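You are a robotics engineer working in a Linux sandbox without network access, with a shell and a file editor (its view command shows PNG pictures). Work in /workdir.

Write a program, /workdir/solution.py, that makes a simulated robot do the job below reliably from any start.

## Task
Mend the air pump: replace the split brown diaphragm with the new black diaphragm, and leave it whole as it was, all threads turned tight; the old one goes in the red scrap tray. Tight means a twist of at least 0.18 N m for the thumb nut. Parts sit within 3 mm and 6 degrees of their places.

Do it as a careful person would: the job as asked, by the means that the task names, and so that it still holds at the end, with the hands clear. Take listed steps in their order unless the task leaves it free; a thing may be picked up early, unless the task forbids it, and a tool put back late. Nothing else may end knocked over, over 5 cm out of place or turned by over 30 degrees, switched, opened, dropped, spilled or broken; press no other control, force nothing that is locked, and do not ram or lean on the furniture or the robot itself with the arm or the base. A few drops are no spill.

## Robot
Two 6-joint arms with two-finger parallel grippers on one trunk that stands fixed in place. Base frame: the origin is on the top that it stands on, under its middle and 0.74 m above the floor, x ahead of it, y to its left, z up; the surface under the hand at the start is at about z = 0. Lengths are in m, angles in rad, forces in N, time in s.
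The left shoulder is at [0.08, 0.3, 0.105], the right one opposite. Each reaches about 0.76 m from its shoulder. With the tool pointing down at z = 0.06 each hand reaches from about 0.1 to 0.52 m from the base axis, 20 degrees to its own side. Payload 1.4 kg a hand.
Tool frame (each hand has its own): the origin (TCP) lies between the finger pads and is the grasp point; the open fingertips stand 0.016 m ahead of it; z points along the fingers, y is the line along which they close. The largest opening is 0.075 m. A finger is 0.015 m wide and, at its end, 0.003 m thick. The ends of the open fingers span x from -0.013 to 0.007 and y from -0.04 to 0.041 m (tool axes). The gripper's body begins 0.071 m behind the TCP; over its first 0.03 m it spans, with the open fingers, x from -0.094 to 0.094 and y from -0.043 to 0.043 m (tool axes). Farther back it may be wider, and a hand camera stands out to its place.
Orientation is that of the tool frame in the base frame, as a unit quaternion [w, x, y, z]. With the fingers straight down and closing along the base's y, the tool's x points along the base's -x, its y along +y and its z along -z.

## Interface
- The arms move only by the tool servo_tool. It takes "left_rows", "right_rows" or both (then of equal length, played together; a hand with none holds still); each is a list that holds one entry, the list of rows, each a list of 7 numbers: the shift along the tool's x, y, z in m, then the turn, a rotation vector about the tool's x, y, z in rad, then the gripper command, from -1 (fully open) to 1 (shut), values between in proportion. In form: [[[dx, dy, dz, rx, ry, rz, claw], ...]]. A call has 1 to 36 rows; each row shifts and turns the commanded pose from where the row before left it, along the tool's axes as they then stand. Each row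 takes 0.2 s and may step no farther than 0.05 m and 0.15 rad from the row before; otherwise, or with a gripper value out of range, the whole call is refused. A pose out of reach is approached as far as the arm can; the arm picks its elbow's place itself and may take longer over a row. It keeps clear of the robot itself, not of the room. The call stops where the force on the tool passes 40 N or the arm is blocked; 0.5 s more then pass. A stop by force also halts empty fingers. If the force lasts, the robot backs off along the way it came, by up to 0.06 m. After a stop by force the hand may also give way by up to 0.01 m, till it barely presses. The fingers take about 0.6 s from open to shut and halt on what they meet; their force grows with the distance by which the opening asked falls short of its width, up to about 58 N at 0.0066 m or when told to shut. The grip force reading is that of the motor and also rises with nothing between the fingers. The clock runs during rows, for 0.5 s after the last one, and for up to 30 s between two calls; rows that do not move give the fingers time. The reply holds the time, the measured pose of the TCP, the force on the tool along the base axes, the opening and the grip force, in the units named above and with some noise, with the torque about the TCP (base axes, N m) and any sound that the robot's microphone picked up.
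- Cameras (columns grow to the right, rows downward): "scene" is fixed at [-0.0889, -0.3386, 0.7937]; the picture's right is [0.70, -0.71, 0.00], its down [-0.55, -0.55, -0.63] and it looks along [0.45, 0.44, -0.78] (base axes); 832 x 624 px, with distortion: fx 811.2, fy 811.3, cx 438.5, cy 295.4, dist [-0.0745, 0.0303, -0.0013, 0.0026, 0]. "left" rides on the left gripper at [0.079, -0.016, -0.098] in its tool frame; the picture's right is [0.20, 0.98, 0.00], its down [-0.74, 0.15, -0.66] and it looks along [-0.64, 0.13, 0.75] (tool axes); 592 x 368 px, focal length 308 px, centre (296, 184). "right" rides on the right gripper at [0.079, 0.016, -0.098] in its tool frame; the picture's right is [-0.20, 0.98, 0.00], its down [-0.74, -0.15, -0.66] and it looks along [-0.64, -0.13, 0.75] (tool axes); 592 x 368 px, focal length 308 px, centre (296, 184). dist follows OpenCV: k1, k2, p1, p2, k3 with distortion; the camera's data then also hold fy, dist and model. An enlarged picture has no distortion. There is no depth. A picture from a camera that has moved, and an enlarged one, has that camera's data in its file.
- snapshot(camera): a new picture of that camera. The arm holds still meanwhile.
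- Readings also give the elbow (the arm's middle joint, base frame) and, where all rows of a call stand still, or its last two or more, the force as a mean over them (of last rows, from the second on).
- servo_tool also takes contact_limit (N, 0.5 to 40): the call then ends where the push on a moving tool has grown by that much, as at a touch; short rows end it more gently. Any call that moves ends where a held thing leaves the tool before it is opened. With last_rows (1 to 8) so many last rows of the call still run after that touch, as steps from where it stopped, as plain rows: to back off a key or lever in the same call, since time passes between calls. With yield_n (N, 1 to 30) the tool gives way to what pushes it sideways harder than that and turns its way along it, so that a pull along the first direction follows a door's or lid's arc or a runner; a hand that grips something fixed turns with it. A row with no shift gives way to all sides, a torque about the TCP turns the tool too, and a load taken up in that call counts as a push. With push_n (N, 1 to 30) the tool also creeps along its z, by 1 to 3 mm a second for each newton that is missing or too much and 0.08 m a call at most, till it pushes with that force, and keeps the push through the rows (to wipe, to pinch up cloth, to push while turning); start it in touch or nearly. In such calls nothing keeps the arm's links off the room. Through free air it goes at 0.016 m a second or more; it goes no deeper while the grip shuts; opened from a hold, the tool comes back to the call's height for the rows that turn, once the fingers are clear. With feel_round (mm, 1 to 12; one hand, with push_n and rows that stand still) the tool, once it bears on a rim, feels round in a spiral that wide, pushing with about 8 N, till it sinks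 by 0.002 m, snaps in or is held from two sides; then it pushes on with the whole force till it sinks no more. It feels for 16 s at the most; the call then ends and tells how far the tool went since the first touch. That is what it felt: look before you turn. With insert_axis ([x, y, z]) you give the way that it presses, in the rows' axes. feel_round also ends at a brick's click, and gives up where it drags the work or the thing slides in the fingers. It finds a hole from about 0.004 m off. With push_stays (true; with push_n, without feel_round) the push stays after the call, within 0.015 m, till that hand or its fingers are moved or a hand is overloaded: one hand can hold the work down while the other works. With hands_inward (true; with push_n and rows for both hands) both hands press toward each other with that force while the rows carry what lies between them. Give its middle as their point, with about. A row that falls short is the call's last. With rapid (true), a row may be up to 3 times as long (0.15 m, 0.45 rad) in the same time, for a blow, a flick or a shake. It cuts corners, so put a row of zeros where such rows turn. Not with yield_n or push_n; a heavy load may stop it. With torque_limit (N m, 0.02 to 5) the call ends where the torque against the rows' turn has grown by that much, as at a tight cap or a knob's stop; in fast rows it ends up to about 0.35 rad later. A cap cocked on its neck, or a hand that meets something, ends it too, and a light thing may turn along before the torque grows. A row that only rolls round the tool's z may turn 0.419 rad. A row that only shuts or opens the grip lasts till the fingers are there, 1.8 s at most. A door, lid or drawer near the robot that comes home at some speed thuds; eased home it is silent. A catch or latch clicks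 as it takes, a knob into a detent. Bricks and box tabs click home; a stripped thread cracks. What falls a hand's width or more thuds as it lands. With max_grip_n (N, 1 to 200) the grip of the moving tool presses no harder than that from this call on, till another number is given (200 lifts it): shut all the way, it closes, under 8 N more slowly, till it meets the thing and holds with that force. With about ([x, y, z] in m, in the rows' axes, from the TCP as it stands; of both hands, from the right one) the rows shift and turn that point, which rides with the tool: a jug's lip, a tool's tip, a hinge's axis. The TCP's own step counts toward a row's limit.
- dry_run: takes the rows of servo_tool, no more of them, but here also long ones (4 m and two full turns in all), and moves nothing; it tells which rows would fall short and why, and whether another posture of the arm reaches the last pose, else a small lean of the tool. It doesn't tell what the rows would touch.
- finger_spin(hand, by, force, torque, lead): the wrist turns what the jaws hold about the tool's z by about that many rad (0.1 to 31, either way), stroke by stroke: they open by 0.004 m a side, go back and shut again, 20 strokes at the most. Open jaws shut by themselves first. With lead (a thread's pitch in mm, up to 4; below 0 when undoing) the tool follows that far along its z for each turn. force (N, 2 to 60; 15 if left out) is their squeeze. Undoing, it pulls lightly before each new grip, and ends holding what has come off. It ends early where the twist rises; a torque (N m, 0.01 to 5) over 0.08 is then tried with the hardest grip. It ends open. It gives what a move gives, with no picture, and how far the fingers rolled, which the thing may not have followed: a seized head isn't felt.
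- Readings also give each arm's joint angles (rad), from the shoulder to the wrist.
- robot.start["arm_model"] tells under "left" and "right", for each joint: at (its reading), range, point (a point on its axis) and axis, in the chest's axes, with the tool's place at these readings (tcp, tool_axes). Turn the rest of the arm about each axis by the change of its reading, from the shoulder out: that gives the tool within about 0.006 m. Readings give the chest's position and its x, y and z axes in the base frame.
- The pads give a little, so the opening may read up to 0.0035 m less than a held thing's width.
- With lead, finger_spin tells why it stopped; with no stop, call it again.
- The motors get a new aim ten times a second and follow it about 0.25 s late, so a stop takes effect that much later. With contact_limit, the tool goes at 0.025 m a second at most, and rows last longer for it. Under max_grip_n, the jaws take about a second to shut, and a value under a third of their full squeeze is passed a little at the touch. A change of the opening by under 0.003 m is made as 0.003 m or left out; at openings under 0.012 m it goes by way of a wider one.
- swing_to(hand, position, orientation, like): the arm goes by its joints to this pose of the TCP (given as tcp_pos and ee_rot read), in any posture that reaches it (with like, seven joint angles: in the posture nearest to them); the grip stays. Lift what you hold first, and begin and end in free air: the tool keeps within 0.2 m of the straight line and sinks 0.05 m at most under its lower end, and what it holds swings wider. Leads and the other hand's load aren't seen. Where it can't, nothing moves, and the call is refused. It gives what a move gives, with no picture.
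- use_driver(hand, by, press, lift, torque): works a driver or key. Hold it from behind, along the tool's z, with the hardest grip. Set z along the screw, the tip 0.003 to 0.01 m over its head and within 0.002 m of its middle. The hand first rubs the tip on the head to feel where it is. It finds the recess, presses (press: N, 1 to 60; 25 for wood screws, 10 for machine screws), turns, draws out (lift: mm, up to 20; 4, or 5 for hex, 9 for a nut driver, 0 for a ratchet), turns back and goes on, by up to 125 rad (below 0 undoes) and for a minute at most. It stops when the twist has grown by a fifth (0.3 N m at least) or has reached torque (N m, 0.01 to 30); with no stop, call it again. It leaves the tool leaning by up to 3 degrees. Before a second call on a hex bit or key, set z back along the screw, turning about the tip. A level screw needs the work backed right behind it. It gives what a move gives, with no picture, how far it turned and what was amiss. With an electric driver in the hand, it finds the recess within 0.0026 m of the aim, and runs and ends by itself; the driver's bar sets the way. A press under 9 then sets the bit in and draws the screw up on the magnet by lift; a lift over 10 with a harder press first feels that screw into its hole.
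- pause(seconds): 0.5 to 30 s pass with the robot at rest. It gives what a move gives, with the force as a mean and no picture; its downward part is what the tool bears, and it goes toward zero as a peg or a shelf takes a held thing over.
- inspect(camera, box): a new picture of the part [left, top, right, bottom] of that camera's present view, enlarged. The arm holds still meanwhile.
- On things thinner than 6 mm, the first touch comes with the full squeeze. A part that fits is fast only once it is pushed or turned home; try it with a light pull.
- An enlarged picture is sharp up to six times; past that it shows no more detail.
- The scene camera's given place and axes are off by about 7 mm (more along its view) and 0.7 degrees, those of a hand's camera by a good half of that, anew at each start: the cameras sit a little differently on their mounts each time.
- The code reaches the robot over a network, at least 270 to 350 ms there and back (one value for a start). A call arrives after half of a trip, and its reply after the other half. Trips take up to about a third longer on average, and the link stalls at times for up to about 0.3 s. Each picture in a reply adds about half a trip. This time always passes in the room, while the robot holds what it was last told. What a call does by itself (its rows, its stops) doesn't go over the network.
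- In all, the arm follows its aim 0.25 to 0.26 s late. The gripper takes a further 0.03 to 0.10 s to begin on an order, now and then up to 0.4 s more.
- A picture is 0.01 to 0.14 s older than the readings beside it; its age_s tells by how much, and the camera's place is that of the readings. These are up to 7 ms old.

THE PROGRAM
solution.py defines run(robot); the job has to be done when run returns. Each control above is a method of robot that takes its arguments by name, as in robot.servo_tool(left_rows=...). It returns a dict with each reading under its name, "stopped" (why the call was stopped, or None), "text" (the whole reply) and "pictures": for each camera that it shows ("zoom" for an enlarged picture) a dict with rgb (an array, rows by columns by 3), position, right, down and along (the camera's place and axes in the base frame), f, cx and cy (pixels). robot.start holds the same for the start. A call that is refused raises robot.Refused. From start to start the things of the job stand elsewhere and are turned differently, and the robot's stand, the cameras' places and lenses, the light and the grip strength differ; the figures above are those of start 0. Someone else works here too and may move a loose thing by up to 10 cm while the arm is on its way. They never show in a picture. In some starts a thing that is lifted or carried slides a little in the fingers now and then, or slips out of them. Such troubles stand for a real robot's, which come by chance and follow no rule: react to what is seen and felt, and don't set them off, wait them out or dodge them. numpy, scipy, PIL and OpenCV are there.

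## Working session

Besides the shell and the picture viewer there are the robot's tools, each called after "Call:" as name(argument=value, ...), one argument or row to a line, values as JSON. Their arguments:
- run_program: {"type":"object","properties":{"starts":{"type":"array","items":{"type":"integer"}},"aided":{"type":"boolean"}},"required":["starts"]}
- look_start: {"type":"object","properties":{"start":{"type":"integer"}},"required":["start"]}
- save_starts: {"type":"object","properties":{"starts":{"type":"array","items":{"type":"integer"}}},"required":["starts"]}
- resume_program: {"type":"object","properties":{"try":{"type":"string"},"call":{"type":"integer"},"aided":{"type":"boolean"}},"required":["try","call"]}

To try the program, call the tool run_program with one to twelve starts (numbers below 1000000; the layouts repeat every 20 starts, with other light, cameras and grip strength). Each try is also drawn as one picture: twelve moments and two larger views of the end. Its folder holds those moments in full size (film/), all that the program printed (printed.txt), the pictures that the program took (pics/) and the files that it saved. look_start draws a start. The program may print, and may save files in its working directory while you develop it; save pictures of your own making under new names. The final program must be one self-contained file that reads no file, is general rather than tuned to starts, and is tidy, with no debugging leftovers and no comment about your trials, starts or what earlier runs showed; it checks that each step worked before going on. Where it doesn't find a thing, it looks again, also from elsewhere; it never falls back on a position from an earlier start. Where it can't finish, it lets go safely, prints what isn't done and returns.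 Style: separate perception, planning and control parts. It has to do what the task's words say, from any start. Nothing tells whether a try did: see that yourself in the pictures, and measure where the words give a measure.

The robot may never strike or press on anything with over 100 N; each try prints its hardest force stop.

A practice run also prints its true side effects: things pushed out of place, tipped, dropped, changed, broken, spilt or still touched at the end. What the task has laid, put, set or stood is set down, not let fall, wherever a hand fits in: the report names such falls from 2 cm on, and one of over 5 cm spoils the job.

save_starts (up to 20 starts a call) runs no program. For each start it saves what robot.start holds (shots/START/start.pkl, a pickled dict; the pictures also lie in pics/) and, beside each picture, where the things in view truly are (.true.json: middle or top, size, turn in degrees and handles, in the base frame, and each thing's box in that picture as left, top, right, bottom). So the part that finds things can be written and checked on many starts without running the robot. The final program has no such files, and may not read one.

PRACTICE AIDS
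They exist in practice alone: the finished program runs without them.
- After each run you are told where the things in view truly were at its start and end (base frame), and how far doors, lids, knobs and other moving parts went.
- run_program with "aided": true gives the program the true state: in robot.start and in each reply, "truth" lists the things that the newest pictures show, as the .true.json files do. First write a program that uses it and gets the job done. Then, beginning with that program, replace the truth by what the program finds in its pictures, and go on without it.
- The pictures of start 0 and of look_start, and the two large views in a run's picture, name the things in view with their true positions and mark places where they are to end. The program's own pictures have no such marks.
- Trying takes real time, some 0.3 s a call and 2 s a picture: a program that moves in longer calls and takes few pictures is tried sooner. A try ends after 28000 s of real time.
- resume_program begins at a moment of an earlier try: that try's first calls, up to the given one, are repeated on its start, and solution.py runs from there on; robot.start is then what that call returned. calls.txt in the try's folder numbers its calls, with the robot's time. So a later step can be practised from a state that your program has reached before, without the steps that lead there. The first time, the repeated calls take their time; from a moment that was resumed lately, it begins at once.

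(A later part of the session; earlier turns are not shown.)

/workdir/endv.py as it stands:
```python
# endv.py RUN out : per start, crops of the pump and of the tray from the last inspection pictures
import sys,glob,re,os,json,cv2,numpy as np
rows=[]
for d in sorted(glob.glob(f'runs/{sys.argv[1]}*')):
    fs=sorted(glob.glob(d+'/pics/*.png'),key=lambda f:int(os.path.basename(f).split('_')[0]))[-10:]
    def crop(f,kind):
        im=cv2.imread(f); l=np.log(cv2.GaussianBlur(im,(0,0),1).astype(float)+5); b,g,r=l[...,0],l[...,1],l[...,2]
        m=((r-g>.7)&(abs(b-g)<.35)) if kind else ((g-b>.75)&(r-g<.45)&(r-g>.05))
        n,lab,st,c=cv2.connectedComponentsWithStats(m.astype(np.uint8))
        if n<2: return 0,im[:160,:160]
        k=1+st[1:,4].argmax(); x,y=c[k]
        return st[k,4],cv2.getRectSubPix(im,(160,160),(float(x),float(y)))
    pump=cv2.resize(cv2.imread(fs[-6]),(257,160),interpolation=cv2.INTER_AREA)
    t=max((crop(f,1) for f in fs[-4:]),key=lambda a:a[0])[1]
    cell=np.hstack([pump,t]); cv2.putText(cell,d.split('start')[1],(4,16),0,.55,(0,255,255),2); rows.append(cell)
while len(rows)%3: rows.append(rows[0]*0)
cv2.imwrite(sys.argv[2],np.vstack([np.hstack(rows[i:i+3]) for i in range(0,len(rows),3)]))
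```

View /tmp/e081.png

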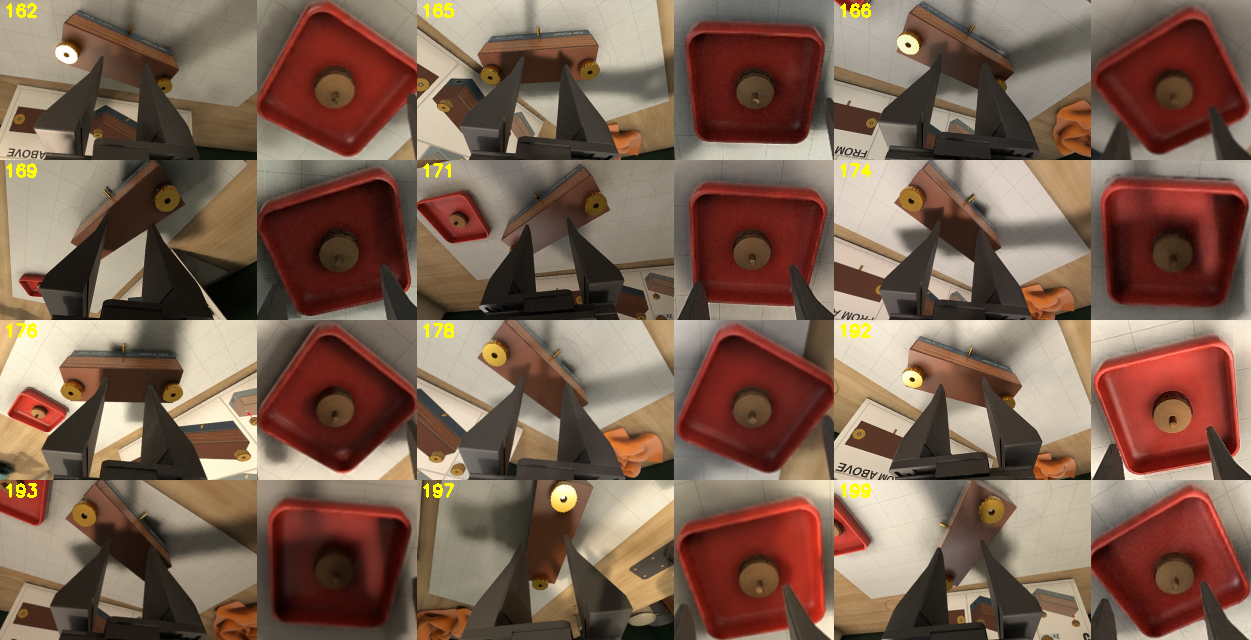

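Call:
run_program(
  starts=[180,182,185,189,191,194,196,198,212,213,217,219],
  aided=false,
)

```text
start 180: the program ran to its end; ended at 1691 s after 905 calls; force stops 0; side effects: none; picture: runs/082_start180/film.png
truly, at the start (base frame, m): air pump chassis middle [0.308, 0.07, 0.043], turned -110.0 degrees; air pump cover middle [0.308, 0.07, 0.049], turned -110.0 degrees; new black diaphragm middle [0.266, 0.217, 0.022], turned -105.0 degrees; thumb nut middle [0.33, 0.132, 0.075], turned -110.0 degrees; thumb nut middle [0.285, 0.008, 0.075], turned -110.0 degrees; red scrap tray middle [0.29, -0.181, 0.02], turned -92.0 degrees; orange towel middle [0.439, 0.519, 0.022], its own corners [[0.529, 0.53, 0.003], [0.446, 0.619, 0.003], [0.355, 0.63, 0.022], [0.358, 0.391, 0.005]], 30% lying open; grey project board middle [0.358, 0.032, 0.005], turned -92.0 degrees; air pump leaflet middle [0.638, 0.029, 0.133], turned -93.0 degrees; cream laundry basket middle [0.59, -0.685, 0.045], turned 90.0 degrees
truly, at the end (base frame, m): air pump chassis middle [0.307, 0.07, 0.043], turned -110.0 degrees; air pump cover middle [0.309, 0.07, 0.049], turned -110.0 degrees; thumb nut middle [0.33, 0.132, 0.075], turned -113.0 degrees; thumb nut middle [0.284, 0.008, 0.075], turned -103.0 degrees; split brown diaphragm middle [0.29, -0.168, 0.026], turned -2.0 degrees; scrap top [0.29, -0.181, 0.013], turned -92.0 degrees; orange towel middle [0.439, 0.519, 0.022], its own corners [[0.529, 0.53, 0.003], [0.446, 0.619, 0.003], [0.355, 0.63, 0.022], [0.358, 0.391, 0.005]], 30% lying open; folded teal t-shirt middle [0.179, -0.719, 0.029], turned -89.0 degrees; folded teal t-shirt middle [0.196, -0.714, 0.009], turned -91.0 degrees; red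 scrap tray middle [0.29, -0.181, 0.02], turned -92.0 degrees
Trouble: the thumb nut 1 does not go onto its pins.
The pump is mended.

start 182: the program ran to its end; ended at 1726 s after 944 calls; force stops 0; side effects: none; picture: runs/082_start182/film.png
truly, at the start (base frame, m): air pump chassis middle [0.35, 0.086, 0.043], turned -98.0 degrees; air pump cover middle [0.35, 0.086, 0.049], turned -98.0 degrees; new black diaphragm middle [0.257, 0.3, 0.022], turned -3.0 degrees; thumb nut middle [0.36, 0.151, 0.075], turned -98.0 degrees; thumb nut middle [0.341, 0.021, 0.075], turned -98.0 degrees; scrap top [0.258, -0.116, 0.013], turned -88.0 degrees; grey project board middle [0.31, 0.101, 0.005], turned -88.0 degrees; red scrap tray middle [0.258, -0.116, 0.02], turned -88.0 degrees; air pump leaflet middle [0.588, 0.095, 0.133], turned -90.0 degrees; orange towel middle [0.389, 0.569, 0.022], its own corners [[0.479, 0.58, 0.003], [0.396, 0.669, 0.003], [0.305, 0.68, 0.022], [0.308, 0.441, 0.005]], 30% lying open; cream laundry basket middle [0.54, -0.635, 0.045], turned 90.0 degrees; teal t-shirt middle [0.544, -0.658, 0.046], its own corners (two of the hem, then the upper outer ends) [[0.662, -0.655, 0.007], [0.533, -0.676, 0.005], [0.63, -0.528, 0.006], [0.622, -0.722, 0.005]], the middle of its top edge [0.428, -0.627, 0.007], 13% lying open
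truly, at the end (base frame, m): air pump chassis middle [0.348, 0.087, 0.043], turned -101.0 degrees; air pump cover middle [0.348, 0.087, 0.049], turned -102.0 degrees; thumb nut middle [0.361, 0.152, 0.075], turned 88.0 degrees; thumb nut middle [0.335, 0.023, 0.075], turned 157.0 degrees; split brown diaphragm middle [0.258, -0.116, 0.026], turned -133.0 degrees; scrap top [0.258, -0.116, 0.013], turned -88.0 degrees; orange towel middle [0.389, 0.569, 0.022], its own corners [[0.479, 0.58, 0.003], [0.396, 0.669, 0.003], [0.305, 0.68, 0.022], [0.308, 0.441, 0.005]], 30% lying open; folded teal t-shirt middle [0.129, -0.669, 0.029], turned -89.0 degrees; folded teal t-shirt middle [0.146, -0.664, 0.009], turned -91.0 degrees; red scrap tray middle [0.258, -0.116, 0.02], turned -88.0 degrees; cream laundry basket middle [0.54, -0.635, 0.045], turned 90.0 degrees; teal t-shirt middle [0.544, -0.658, 0.046], its own corners (two of the hem, then the upper outer ends) [[0.662, -0.655, 0.007], [0.533, -0.676, 0.005], [0.63, -0.528, 0.006], [0.622, -0.722, 0.005]], the middle of its top edge [0.428, -0.627, 0.007], 13% lying open; grey project board middle [0.31, 0.101, 0.005], turned -88.0 degrees
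Trouble: the cover is not to be seen where it was.
The pump is mended.

start 185: the program ran to its end; ended at 1944 s after 1104 calls; force stops 0; side effects: none; picture: runs/082_start185/film.png
truly, at the start (base frame, m): air pump chassis middle [0.351, 0.107, 0.043], turned -33.0 degrees; air pump cover middle [0.351, 0.107, 0.049], turned -33.0 degrees; new black diaphragm middle [0.163, 0.25, 0.018], turned 80.0 degrees; thumb nut middle [0.295, 0.143, 0.075], turned -33.0 degrees; thumb nut middle [0.406, 0.071, 0.075], turned -33.0 degrees; scrap top [0.26, -0.115, 0.013], turned -90.0 degrees; grey project board middle [0.32, 0.1, 0.005], turned -90.0 degrees; red scrap tray middle [0.26, -0.115, 0.02], turned -90.0 degrees; air pump leaflet middle [0.584, 0.097, 0.133], turned -89.0 degrees; orange towel middle [0.389, 0.569, 0.022], its own corners [[0.479, 0.58, 0.003], [0.396, 0.669, 0.003], [0.305, 0.68, 0.022], [0.308, 0.441, 0.005]], 30% lying open; cream laundry basket middle [0.54, -0.635, 0.045], turned 90.0 degrees; teal t-shirt middle [0.544, -0.658, 0.046], its own corners (two of the hem, then the upper outer ends) [[0.662, -0.655, 0.007], [0.533, -0.676, 0.005], [0.63, -0.528, 0.006], [0.622, -0.722, 0.005]], the middle of its top edge [0.428, -0.627, 0.007], 13% lying open
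truly, at the end (base frame, m): air pump chassis middle [0.352, 0.103, 0.043], turned -31.0 degrees; air pump cover middle [0.352, 0.103, 0.049], turned -31.0 degrees; thumb nut middle [0.296, 0.137, 0.075], turned -39.0 degrees; thumb nut middle [0.409, 0.069, 0.075], turned -8.0 degrees; split brown diaphragm middle [0.26, -0.115, 0.026], turned -15.0 degrees; scrap top [0.26, -0.115, 0.013], turned -90.0 degrees; orange towel middle [0.389, 0.569, 0.022], its own corners [[0.479, 0.58, 0.003], [0.396, 0.669, 0.003], [0.305, 0.68, 0.022], [0.308, 0.441, 0.005]], 30% lying open; folded teal t-shirt middle [0.129, -0.669, 0.029], turned -89.0 degrees; folded teal t-shirt middle [0.146, -0.664, 0.009], turned -91.0 degrees; red scrap tray middle [0.26, -0.115, 0.02], turned -90.0 degrees; cream laundry basket middle [0.54, -0.635, 0.045], turned 90.0 degrees; teal t-shirt middle [0.544, -0.658, 0.046], its own corners (two of the hem, then the upper outer ends) [[0.662, -0.655, 0.007], [0.533, -0.676, 0.005], [0.63, -0.528, 0.006], [0.622, -0.722, 0.005]], the middle of its top edge [0.428, -0.627, 0.007], 13% lying open; grey project board middle [0.32, 0.1, 0.005], turned -90.0 degrees
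The pump is mended.

start 189: the program ran to its end; ended at 1671 s after 931 calls; force stops 0; side effects: none; picture: runs/082_start189/film.png
truly, at the start (base frame, m): air pump chassis middle [0.386, 0.132, 0.043], turned -109.0 degrees; air pump cover middle [0.386, 0.132, 0.049], turned -109.0 degrees; new black diaphragm middle [0.278, 0.131, 0.022], turned -99.0 degrees; thumb nut middle [0.407, 0.194, 0.075], turned -109.0 degrees; thumb nut middle [0.365, 0.07, 0.075], turned -109.0 degrees; scrap top [0.305, -0.188, 0.013], turned 21.0 degrees; orange towel middle [0.439, 0.419, 0.022], its own corners [[0.529, 0.43, 0.003], [0.446, 0.519, 0.003], [0.355, 0.53, 0.022], [0.358, 0.291, 0.005]], 30% lying open; red scrap tray middle [0.305, -0.188, 0.02], turned 21.0 degrees; grey project board middle [0.365, -0.032, 0.005], turned -89.0 degrees; air pump leaflet middle [0.634, -0.114, 0.133], turned -88.0 degrees
truly, at the end (base frame, m): air pump chassis middle [0.386, 0.133, 0.043], turned -110.0 degrees; air pump cover middle [0.387, 0.134, 0.049], turned -110.0 degrees; thumb nut middle [0.409, 0.195, 0.075], turned 21.0 degrees; thumb nut middle [0.363, 0.071, 0.075], turned 5.0 degrees; split brown diaphragm middle [0.31, -0.189, 0.026], turned -39.0 degrees; scrap top [0.305, -0.188, 0.013], turned 21.0 degrees; orange towel middle [0.439, 0.419, 0.022], its own corners [[0.529, 0.43, 0.003], [0.446, 0.519, 0.003], [0.355, 0.53, 0.022], [0.358, 0.291, 0.005]], 30% lying open; red scrap tray middle [0.305, -0.188, 0.02], turned 21.0 degrees; folded teal t-shirt middle [0.179, -0.819, 0.029], turned -89.0 degrees; folded teal t-shirt middle [0.196, -0.814, 0.009], turned -91.0 degrees
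Trouble: the lever does not sit in its place.
The pump is mended.

start 191: the program ran to its end; ended at 1870 s after 1003 calls; force stops 0; side effects: none; picture: runs/082_start191/film.png
truly, at the start (base frame, m): air pump chassis middle [0.327, -0.166, 0.043], turned -62.0 degrees; air pump cover middle [0.327, -0.166, 0.049], turned -62.0 degrees; new black diaphragm middle [0.19, 0.05, 0.01], turned 97.0 degrees; thumb nut middle [0.296, -0.108, 0.075], turned -62.0 degrees; thumb nut middle [0.358, -0.224, 0.075], turned -62.0 degrees; scrap top [0.315, -0.331, 0.013], turned -89.0 degrees; orange towel middle [0.439, 0.369, 0.022], its own corners [[0.529, 0.38, 0.003], [0.446, 0.469, 0.003], [0.355, 0.48, 0.022], [0.358, 0.241, 0.005]], 30% lying open; red scrap tray middle [0.315, -0.331, 0.02], turned -89.0 degrees; grey project board middle [0.37, -0.115, 0.005], turned -89.0 degrees; air pump leaflet middle [0.642, -0.058, 0.133], turned -91.0 degrees
truly, at the end (base frame, m): air pump chassis middle [0.325, -0.168, 0.043], turned -62.0 degrees; magnet arm middle [0.323, -0.166, 0.052], turned -62.0 degrees; air pump cover middle [0.324, -0.167, 0.049], turned -63.0 degrees; thumb nut middle [0.294, -0.109, 0.075], turned -93.0 degrees; thumb nut middle [0.356, -0.226, 0.075], turned -68.0 degrees; split brown diaphragm middle [0.315, -0.33, 0.026], turned -14.0 degrees; scrap top [0.315, -0.331, 0.013], turned -89.0 degrees; red scrap tray middle [0.315, -0.331, 0.02], turned -89.0 degrees; orange towel middle [0.439, 0.369, 0.022], its own corners [[0.529, 0.38, 0.003], [0.446, 0.469, 0.003], [0.355, 0.48, 0.022], [0.358, 0.241, 0.005]], 30% lying open; grey project board middle [0.37, -0.116, 0.005], turned -89.0 degrees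; folded teal t-shirt middle [0.179, -0.869, 0.029], turned -89.0 degrees; folded teal t-shirt middle [0.196, -0.864, 0.009], turned -91.0 degrees
The pump is mended.

start 194: the program ran to its end; ended at 1751 s after 978 calls; force stops 0; side effects: none; picture: runs/082_start194/film.png
truly, at the start (base frame, m): air pump chassis middle [0.281, 0.095, 0.043], turned -94.0 degrees; air pump cover middle [0.281, 0.095, 0.049], turned -94.0 degrees; new black diaphragm middle [0.197, 0.262, 0.022], turned 57.0 degrees; thumb nut middle [0.286, 0.161, 0.075], turned -94.0 degrees; thumb nut middle [0.277, 0.03, 0.075], turned -94.0 degrees; scrap top [0.25, -0.115, 0.013], turned -89.0 degrees; air pump leaflet middle [0.582, 0.153, 0.133], turned -87.0 degrees; grey project board middle [0.308, 0.1, 0.005], turned -89.0 degrees; red scrap tray middle [0.25, -0.115, 0.02], turned -89.0 degrees; orange towel middle [0.389, 0.569, 0.022], its own corners [[0.479, 0.58, 0.003], [0.396, 0.669, 0.003], [0.305, 0.68, 0.022], [0.308, 0.441, 0.005]], 30% lying open; cream laundry basket middle [0.54, -0.635, 0.045], turned 90.0 degrees; teal t-shirt middle [0.544, -0.658, 0.046], its own corners (two of the hem, then the upper outer ends) [[0.662, -0.655, 0.007], [0.533, -0.676, 0.005], [0.63, -0.528, 0.006], [0.622, -0.722, 0.005]], the middle of its top edge [0.428, -0.627, 0.007], 13% lying open
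truly, at the end (base frame, m): air pump chassis middle [0.29, 0.098, 0.043], turned -102.0 degrees; air pump cover middle [0.289, 0.099, 0.049], turned -102.0 degrees; thumb nut middle [0.303, 0.163, 0.075], turned 137.0 degrees; thumb nut middle [0.276, 0.034, 0.075], turned 138.0 degrees; split brown diaphragm middle [0.252, -0.113, 0.026], turned -120.0 degrees; scrap top [0.25, -0.115, 0.013], turned -89.0 degrees; orange towel middle [0.389, 0.569, 0.022], its own corners [[0.479, 0.58, 0.003], [0.396, 0.669, 0.003], [0.305, 0.68, 0.022], [0.308, 0.441, 0.005]], 30% lying open; folded teal t-shirt middle [0.129, -0.669, 0.029], turned -89.0 degrees; folded teal t-shirt middle [0.146, -0.664, 0.009], turned -91.0 degrees; red scrap tray middle [0.25, -0.115, 0.02], turned -89.0 degrees; cream laundry basket middle [0.54, -0.635, 0.045], turned 90.0 degrees; grey project board middle [0.308, 0.101, 0.005], turned -89.0 degrees; teal t-shirt middle [0.544, -0.658, 0.046], its own corners (two of the hem, then the upper outer ends) [[0.662, -0.655, 0.007], [0.533, -0.676, 0.005], [0.63, -0.528, 0.006], [0.622, -0.722, 0.005]], the middle of its top edge [0.428, -0.627, 0.007], 13% lying open
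Trouble: the thumb nut 2 has slipped out of the left hand.
The pump is mended.

start 196: the program ran to its end; ended at 1520 s after 872 calls; force stops 0; side effects: none; picture: runs/082_start196/film.png
truly, at the start (base frame, m): air pump chassis middle [0.303, 0.057, 0.043], turned -136.0 degrees; air pump cover middle [0.303, 0.057, 0.049], turned -136.0 degrees; new black diaphragm middle [0.237, 0.281, 0.022], turned 68.0 degrees; thumb nut middle [0.351, 0.103, 0.075], turned -136.0 degrees; thumb nut middle [0.256, 0.011, 0.075], turned -136.0 degrees; scrap top [0.243, -0.14, 0.013], turned -91.0 degrees; red scrap tray middle [0.243, -0.14, 0.02], turned -91.0 degrees; grey project board middle [0.305, 0.074, 0.005], turned -91.0 degrees; orange towel middle [0.389, 0.569, 0.022], its own corners [[0.479, 0.58, 0.003], [0.396, 0.669, 0.003], [0.305, 0.68, 0.022], [0.308, 0.441, 0.005]], 30% lying open; air pump leaflet middle [0.58, 0.048, 0.133], turned -88.0 degrees; cream laundry basket middle [0.54, -0.635, 0.045], turned 90.0 degrees; teal t-shirt middle [0.544, -0.658, 0.046], its own corners (two of the hem, then the upper outer ends) [[0.662, -0.655, 0.007], [0.533, -0.676, 0.005], [0.63, -0.528, 0.006], [0.622, -0.722, 0.005]], the middle of its top edge [0.428, -0.627, 0.007], 13% lying open
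truly, at the end (base frame, m): air pump chassis middle [0.303, 0.058, 0.043], turned -137.0 degrees; air pump cover middle [0.302, 0.057, 0.049], turned -137.0 degrees; thumb nut middle [0.351, 0.103, 0.075], turned 88.0 degrees; thumb nut middle [0.255, 0.013, 0.075], turned 74.0 degrees; split brown diaphragm middle [0.244, -0.139, 0.026], turned -136.0 degrees; scrap top [0.243, -0.14, 0.013], turned -91.0 degrees; orange towel middle [0.389, 0.569, 0.022], its own corners [[0.479, 0.58, 0.003], [0.396, 0.669, 0.003], [0.305, 0.68, 0.022], [0.308, 0.441, 0.005]], 30% lying open; red scrap tray middle [0.243, -0.14, 0.02], turned -91.0 degrees; folded teal t-shirt middle [0.129, -0.669, 0.029], turned -89.0 degrees; folded teal t-shirt middle [0.146, -0.664, 0.009], turned -91.0 degrees; cream laundry basket middle [0.54, -0.635, 0.045], turned 90.0 degrees; teal t-shirt middle [0.544, -0.658, 0.046], its own corners (two of the hem, then the upper outer ends) [[0.662, -0.655, 0.007], [0.533, -0.676, 0.005], [0.63, -0.528, 0.006], [0.622, -0.722, 0.005]], the middle of its top edge [0.428, -0.627, 0.007], 13% lying open; grey project board middle [0.305, 0.074, 0.005], turned -91.0 degrees
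Trouble: there is no clear way for the left hand.
The pump is mended.

start 198: the program ran to its end; ended at 1606 s after 875 calls; force stops 0; side effects: none; picture: runs/082_start198/film.png
truly, at the start (base frame, m): air pump chassis middle [0.367, 0.12, 0.043], turned -91.0 degrees; air pump cover middle [0.367, 0.12, 0.049], turned -91.0 degrees; new black diaphragm middle [0.292, 0.271, 0.022], turned -94.0 degrees; thumb nut middle [0.369, 0.186, 0.075], turned -91.0 degrees; thumb nut middle [0.365, 0.054, 0.075], turned -91.0 degrees; scrap top [0.257, -0.089, 0.013], turned 66.0 degrees; orange towel middle [0.439, 0.519, 0.022], its own corners [[0.529, 0.53, 0.003], [0.446, 0.619, 0.003], [0.355, 0.63, 0.022], [0.358, 0.391, 0.005]], 30% lying open; grey project board middle [0.37, 0.051, 0.005], turned -90.0 degrees; red scrap tray middle [0.257, -0.089, 0.02], turned 66.0 degrees; air pump leaflet middle [0.639, -0.001, 0.133], turned -89.0 degrees; cream laundry basket middle [0.59, -0.685, 0.045], turned 90.0 degrees
truly, at the end (base frame, m): air pump chassis middle [0.367, 0.12, 0.043], turned -93.0 degrees; air pump cover middle [0.368, 0.121, 0.049], turned -93.0 degrees; thumb nut middle [0.371, 0.186, 0.075], turned 34.0 degrees; thumb nut middle [0.363, 0.054, 0.075], turned 130.0 degrees; orange towel middle [0.439, 0.519, 0.022], its own corners [[0.529, 0.53, 0.003], [0.446, 0.619, 0.003], [0.355, 0.63, 0.022], [0.358, 0.391, 0.005]], 30% lying open; folded teal t-shirt middle [0.179, -0.719, 0.029], turned -89.0 degrees; folded teal t-shirt middle [0.196, -0.714, 0.009], turned -91.0 degrees; red scrap tray middle [0.257, -0.089, 0.02], turned 66.0 degrees
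Trouble: the thumb nut 2 does not go onto its pins.
The pump is mended.

start 212: the program ran to its end; ended at 1616 s after 952 calls; force stops 0; side effects: none; picture: runs/082_start212/film.png
truly, at the start (base frame, m): air pump chassis middle [0.357, -0.276, 0.043], turned -61.0 degrees; air pump cover middle [0.357, -0.276, 0.049], turned -61.0 degrees; thumb nut middle [0.325, -0.219, 0.075], turned -61.0 degrees; thumb nut middle [0.389, -0.334, 0.075], turned -61.0 degrees; scrap top [0.291, -0.438, 0.013], turned -91.0 degrees; orange towel middle [0.439, 0.269, 0.022], its own corners [[0.529, 0.28, 0.003], [0.446, 0.369, 0.003], [0.355, 0.38, 0.022], [0.358, 0.141, 0.005]], 30% lying open; grey project board middle [0.354, -0.224, 0.005], turned -91.0 degrees; red scrap tray middle [0.291, -0.438, 0.02], turned -91.0 degrees; air pump leaflet middle [0.632, -0.148, 0.133], turned -86.0 degrees
truly, at the end (base frame, m): air pump chassis middle [0.365, -0.269, 0.043], turned -69.0 degrees; air pump cover middle [0.365, -0.271, 0.049], turned -69.0 degrees; thumb nut middle [0.342, -0.208, 0.075], turned -75.0 degrees; thumb nut middle [0.388, -0.331, 0.075], turned -73.0 degrees; split brown diaphragm middle [0.291, -0.443, 0.026], turned 60.0 degrees; scrap top [0.291, -0.438, 0.013], turned -91.0 degrees; red scrap tray middle [0.291, -0.438, 0.02], turned -91.0 degrees; orange towel middle [0.439, 0.269, 0.022], its own corners [[0.529, 0.28, 0.003], [0.446, 0.369, 0.003], [0.355, 0.38, 0.022], [0.358, 0.141, 0.005]], 30% lying open; grey project board middle [0.354, -0.224, 0.005], turned -91.0 degrees
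The pump is mended.

start 213: the program ran to its end; ended at 1814 s after 959 calls; force stops 0; side effects: none; picture: runs/082_start213/film.png
truly, at the start (base frame, m): air pump chassis middle [0.232, 0.058, 0.043], turned -112.0 degrees; air pump cover middle [0.232, 0.058, 0.049], turned -112.0 degrees; new black diaphragm middle [0.144, 0.306, 0.01], turned -122.0 degrees; thumb nut middle [0.256, 0.119, 0.075], turned -112.0 degrees; thumb nut middle [0.207, -0.003, 0.075], turned -112.0 degrees; scrap top [0.239, -0.111, 0.013], turned -93.0 degrees; grey project board middle [0.31, 0.101, 0.005], turned -93.0 degrees; air pump leaflet middle [0.585, 0.1, 0.133], turned -90.0 degrees; red scrap tray middle [0.239, -0.111, 0.02], turned -93.0 degrees; orange towel middle [0.389, 0.569, 0.022], its own corners [[0.479, 0.58, 0.003], [0.396, 0.669, 0.003], [0.305, 0.68, 0.022], [0.308, 0.441, 0.005]], 30% lying open; cream laundry basket middle [0.54, -0.635, 0.045], turned 90.0 degrees; teal t-shirt middle [0.544, -0.658, 0.046], its own corners (two of the hem, then the upper outer ends) [[0.662, -0.655, 0.007], [0.533, -0.676, 0.005], [0.63, -0.528, 0.006], [0.622, -0.722, 0.005]], the middle of its top edge [0.428, -0.627, 0.007], 13% lying open
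truly, at the end (base frame, m): air pump chassis middle [0.233, 0.056, 0.043], turned -114.0 degrees; air pump cover middle [0.234, 0.056, 0.049], turned -114.0 degrees; thumb nut middle [0.26, 0.116, 0.075], turned 96.0 degrees; thumb nut middle [0.206, -0.005, 0.075], turned -135.0 degrees; split brown diaphragm middle [0.241, -0.111, 0.026], turned -3.0 degrees; scrap top [0.239, -0.111, 0.013], turned -93.0 degrees; orange towel middle [0.389, 0.569, 0.022], its own corners [[0.479, 0.58, 0.003], [0.396, 0.669, 0.003], [0.305, 0.68, 0.022], [0.308, 0.441, 0.005]], 30% lying open; folded teal t-shirt middle [0.129, -0.669, 0.029], turned -89.0 degrees; folded teal t-shirt middle [0.146, -0.664, 0.009], turned -91.0 degrees; red scrap tray middle [0.239, -0.111, 0.02], turned -93.0 degrees; cream laundry basket middle [0.54, -0.635, 0.045], turned 90.0 degrees; grey project board middle [0.31, 0.101, 0.005], turned -93.0 degrees; teal t-shirt middle [0.544, -0.658, 0.046], its own corners (two of the hem, then the upper outer ends) [[0.662, -0.655, 0.007], [0.533, -0.676, 0.005], [0.63, -0.528, 0.006], [0.622, -0.722, 0.005]], the middle of its top edge [0.428, -0.627, 0.007], 13% lying open
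Trouble: the new diaphragm is not to be seen where it was.
The pump is mended.

start 217: the program ran to its end; ended at 1527 s after 839 calls; force stops 0; side effects: none; picture: runs/082_start217/film.png
truly, at the start (base frame, m): air pump chassis middle [0.312, -0.188, 0.043], turned -67.0 degrees; air pump cover middle [0.312, -0.188, 0.049], turned -67.0 degrees; new black diaphragm middle [0.197, 0.061, 0.022], turned -8.0 degrees; thumb nut middle [0.285, -0.127, 0.075], turned -67.0 degrees; thumb nut middle [0.338, -0.249, 0.075], turned -67.0 degrees; scrap top [0.266, -0.376, 0.013], turned -88.0 degrees; orange towel middle [0.389, 0.319, 0.022], its own corners [[0.479, 0.33, 0.003], [0.396, 0.419, 0.003], [0.305, 0.43, 0.022], [0.308, 0.191, 0.005]], 30% lying open; red scrap tray middle [0.266, -0.376, 0.02], turned -88.0 degrees; grey project board middle [0.32, -0.159, 0.005], turned -88.0 degrees; air pump leaflet middle [0.585, -0.17, 0.133], turned -90.0 degrees
truly, at the end (base frame, m): air pump chassis middle [0.309, -0.189, 0.043], turned -67.0 degrees; magnet arm middle [0.307, -0.187, 0.052], turned -68.0 degrees; air pump cover middle [0.309, -0.188, 0.049], turned -67.0 degrees; thumb nut middle [0.284, -0.128, 0.075], turned 149.0 degrees; thumb nut middle [0.335, -0.25, 0.075], turned -60.0 degrees; split brown diaphragm middle [0.265, -0.375, 0.026], turned -73.0 degrees; red scrap tray middle [0.266, -0.376, 0.02], turned -88.0 degrees; orange towel middle [0.389, 0.319, 0.022], its own corners [[0.479, 0.33, 0.003], [0.396, 0.419, 0.003], [0.305, 0.43, 0.022], [0.308, 0.191, 0.005]], 30% lying open; grey project board middle [0.32, -0.159, 0.005], turned -88.0 degrees
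Trouble: the cover is not to be seen where it was.
Trouble: the thumb nut 1 has slipped out of the right hand.
The pump is mended.

start 219: the program ran to its end; ended at 1868 s after 1113 calls; force stops 0; side effects: none; picture: runs/082_start219/film.png
truly, at the start (base frame, m): air pump chassis middle [0.314, -0.209, 0.043], turned -32.0 degrees; air pump cover middle [0.314, -0.209, 0.049], turned -32.0 degrees; new black diaphragm middle [0.25, 0.045, 0.022], turned 38.0 degrees; thumb nut middle [0.259, -0.174, 0.075], turned -32.0 degrees; thumb nut middle [0.37, -0.245, 0.075], turned -32.0 degrees; orange towel middle [0.389, 0.269, 0.022], its own corners [[0.479, 0.28, 0.003], [0.396, 0.369, 0.003], [0.305, 0.38, 0.022], [0.308, 0.141, 0.005]], 30% lying open; grey project board middle [0.313, -0.199, 0.005], turned -88.0 degrees; air pump leaflet middle [0.583, -0.185, 0.133], turned -91.0 degrees; red scrap tray middle [0.261, -0.416, 0.02], turned -88.0 degrees
truly, at the end (base frame, m): air pump chassis middle [0.307, -0.213, 0.043], turned -37.0 degrees; air pump cover middle [0.307, -0.212, 0.049], turned -36.0 degrees; thumb nut middle [0.254, -0.173, 0.075], turned 55.0 degrees; thumb nut middle [0.36, -0.252, 0.075], turned 31.0 degrees; split brown diaphragm middle [0.265, -0.416, 0.026], turned 137.0 degrees; scrap top [0.266, -0.417, 0.013], turned -88.0 degrees; red scrap tray middle [0.266, -0.417, 0.02], turned -88.0 degrees; orange towel middle [0.389, 0.269, 0.022], its own corners [[0.479, 0.28, 0.003], [0.396, 0.369, 0.003], [0.305, 0.38, 0.022], [0.308, 0.141, 0.005]], 30% lying open; grey project board middle [0.312, -0.2, 0.005], turned -88.0 degrees
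The pump is mended.
```

```bash
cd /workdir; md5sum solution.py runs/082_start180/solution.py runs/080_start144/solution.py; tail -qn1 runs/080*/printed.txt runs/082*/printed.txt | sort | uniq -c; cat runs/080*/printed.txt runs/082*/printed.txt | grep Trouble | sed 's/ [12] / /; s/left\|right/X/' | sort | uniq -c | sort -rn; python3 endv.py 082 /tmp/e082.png
```

```text
8c5015fac2071208ad8e93e014cdd3e6  solution.py
8c5015fac2071208ad8e93e014cdd3e6  runs/082_start180/solution.py
8c5015fac2071208ad8e93e014cdd3e6  runs/080_start144/solution.py
     24 The pump is mended.
      4 Trouble: the thumb nut does not go onto its pins.
      4 Trouble: the new diaphragm has moved.
      3 Trouble: the cover is not to be seen where it was.
      2 Trouble: there is no clear way for the X hand.
      2 Trouble: the thumb nut has slipped out of the X hand.
      1 Trouble: the thumb nut is not to be seen where it was.
      1 Trouble: the old diaphragm seems to lie where no hand can move it.
      1 Trouble: the new diaphragm seems to lie where no hand can move it.
      1 Trouble: the new diaphragm is not to be seen where it was.
      1 Trouble: the lever does not sit in its place.
      1 Trouble: the cover has slipped out of the X hand.
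      1 Trouble: the cover does not go onto its pins.
      1 Trouble: the X hand does not get to its place (it falls short).
```

View /tmp/e082.png

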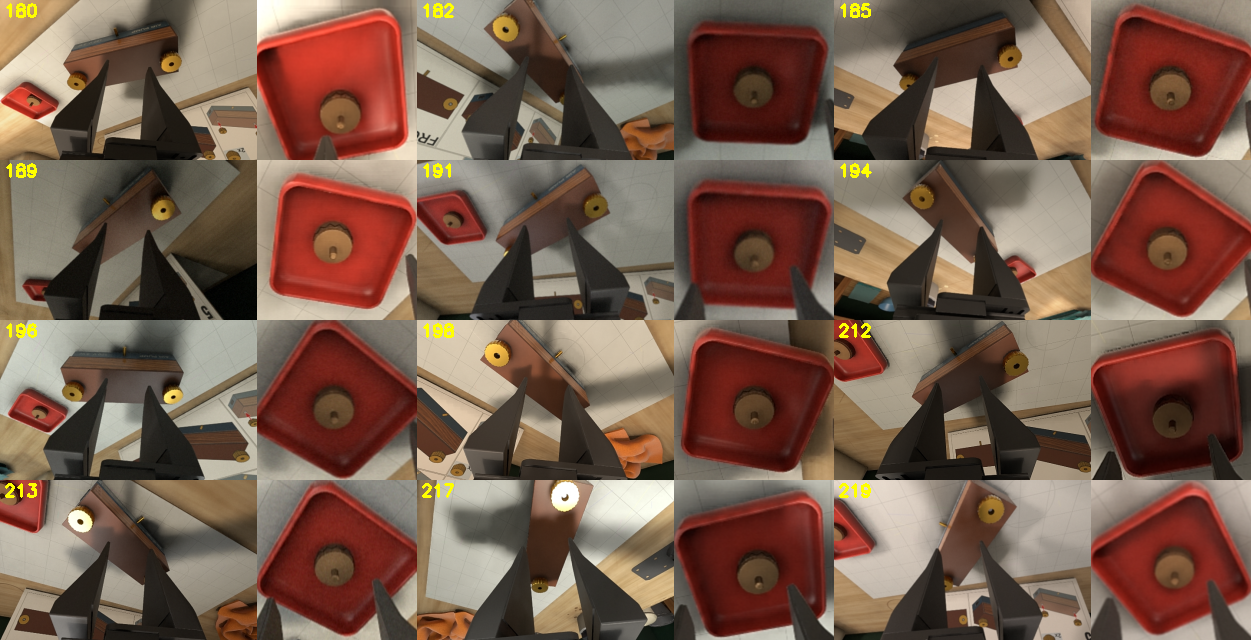

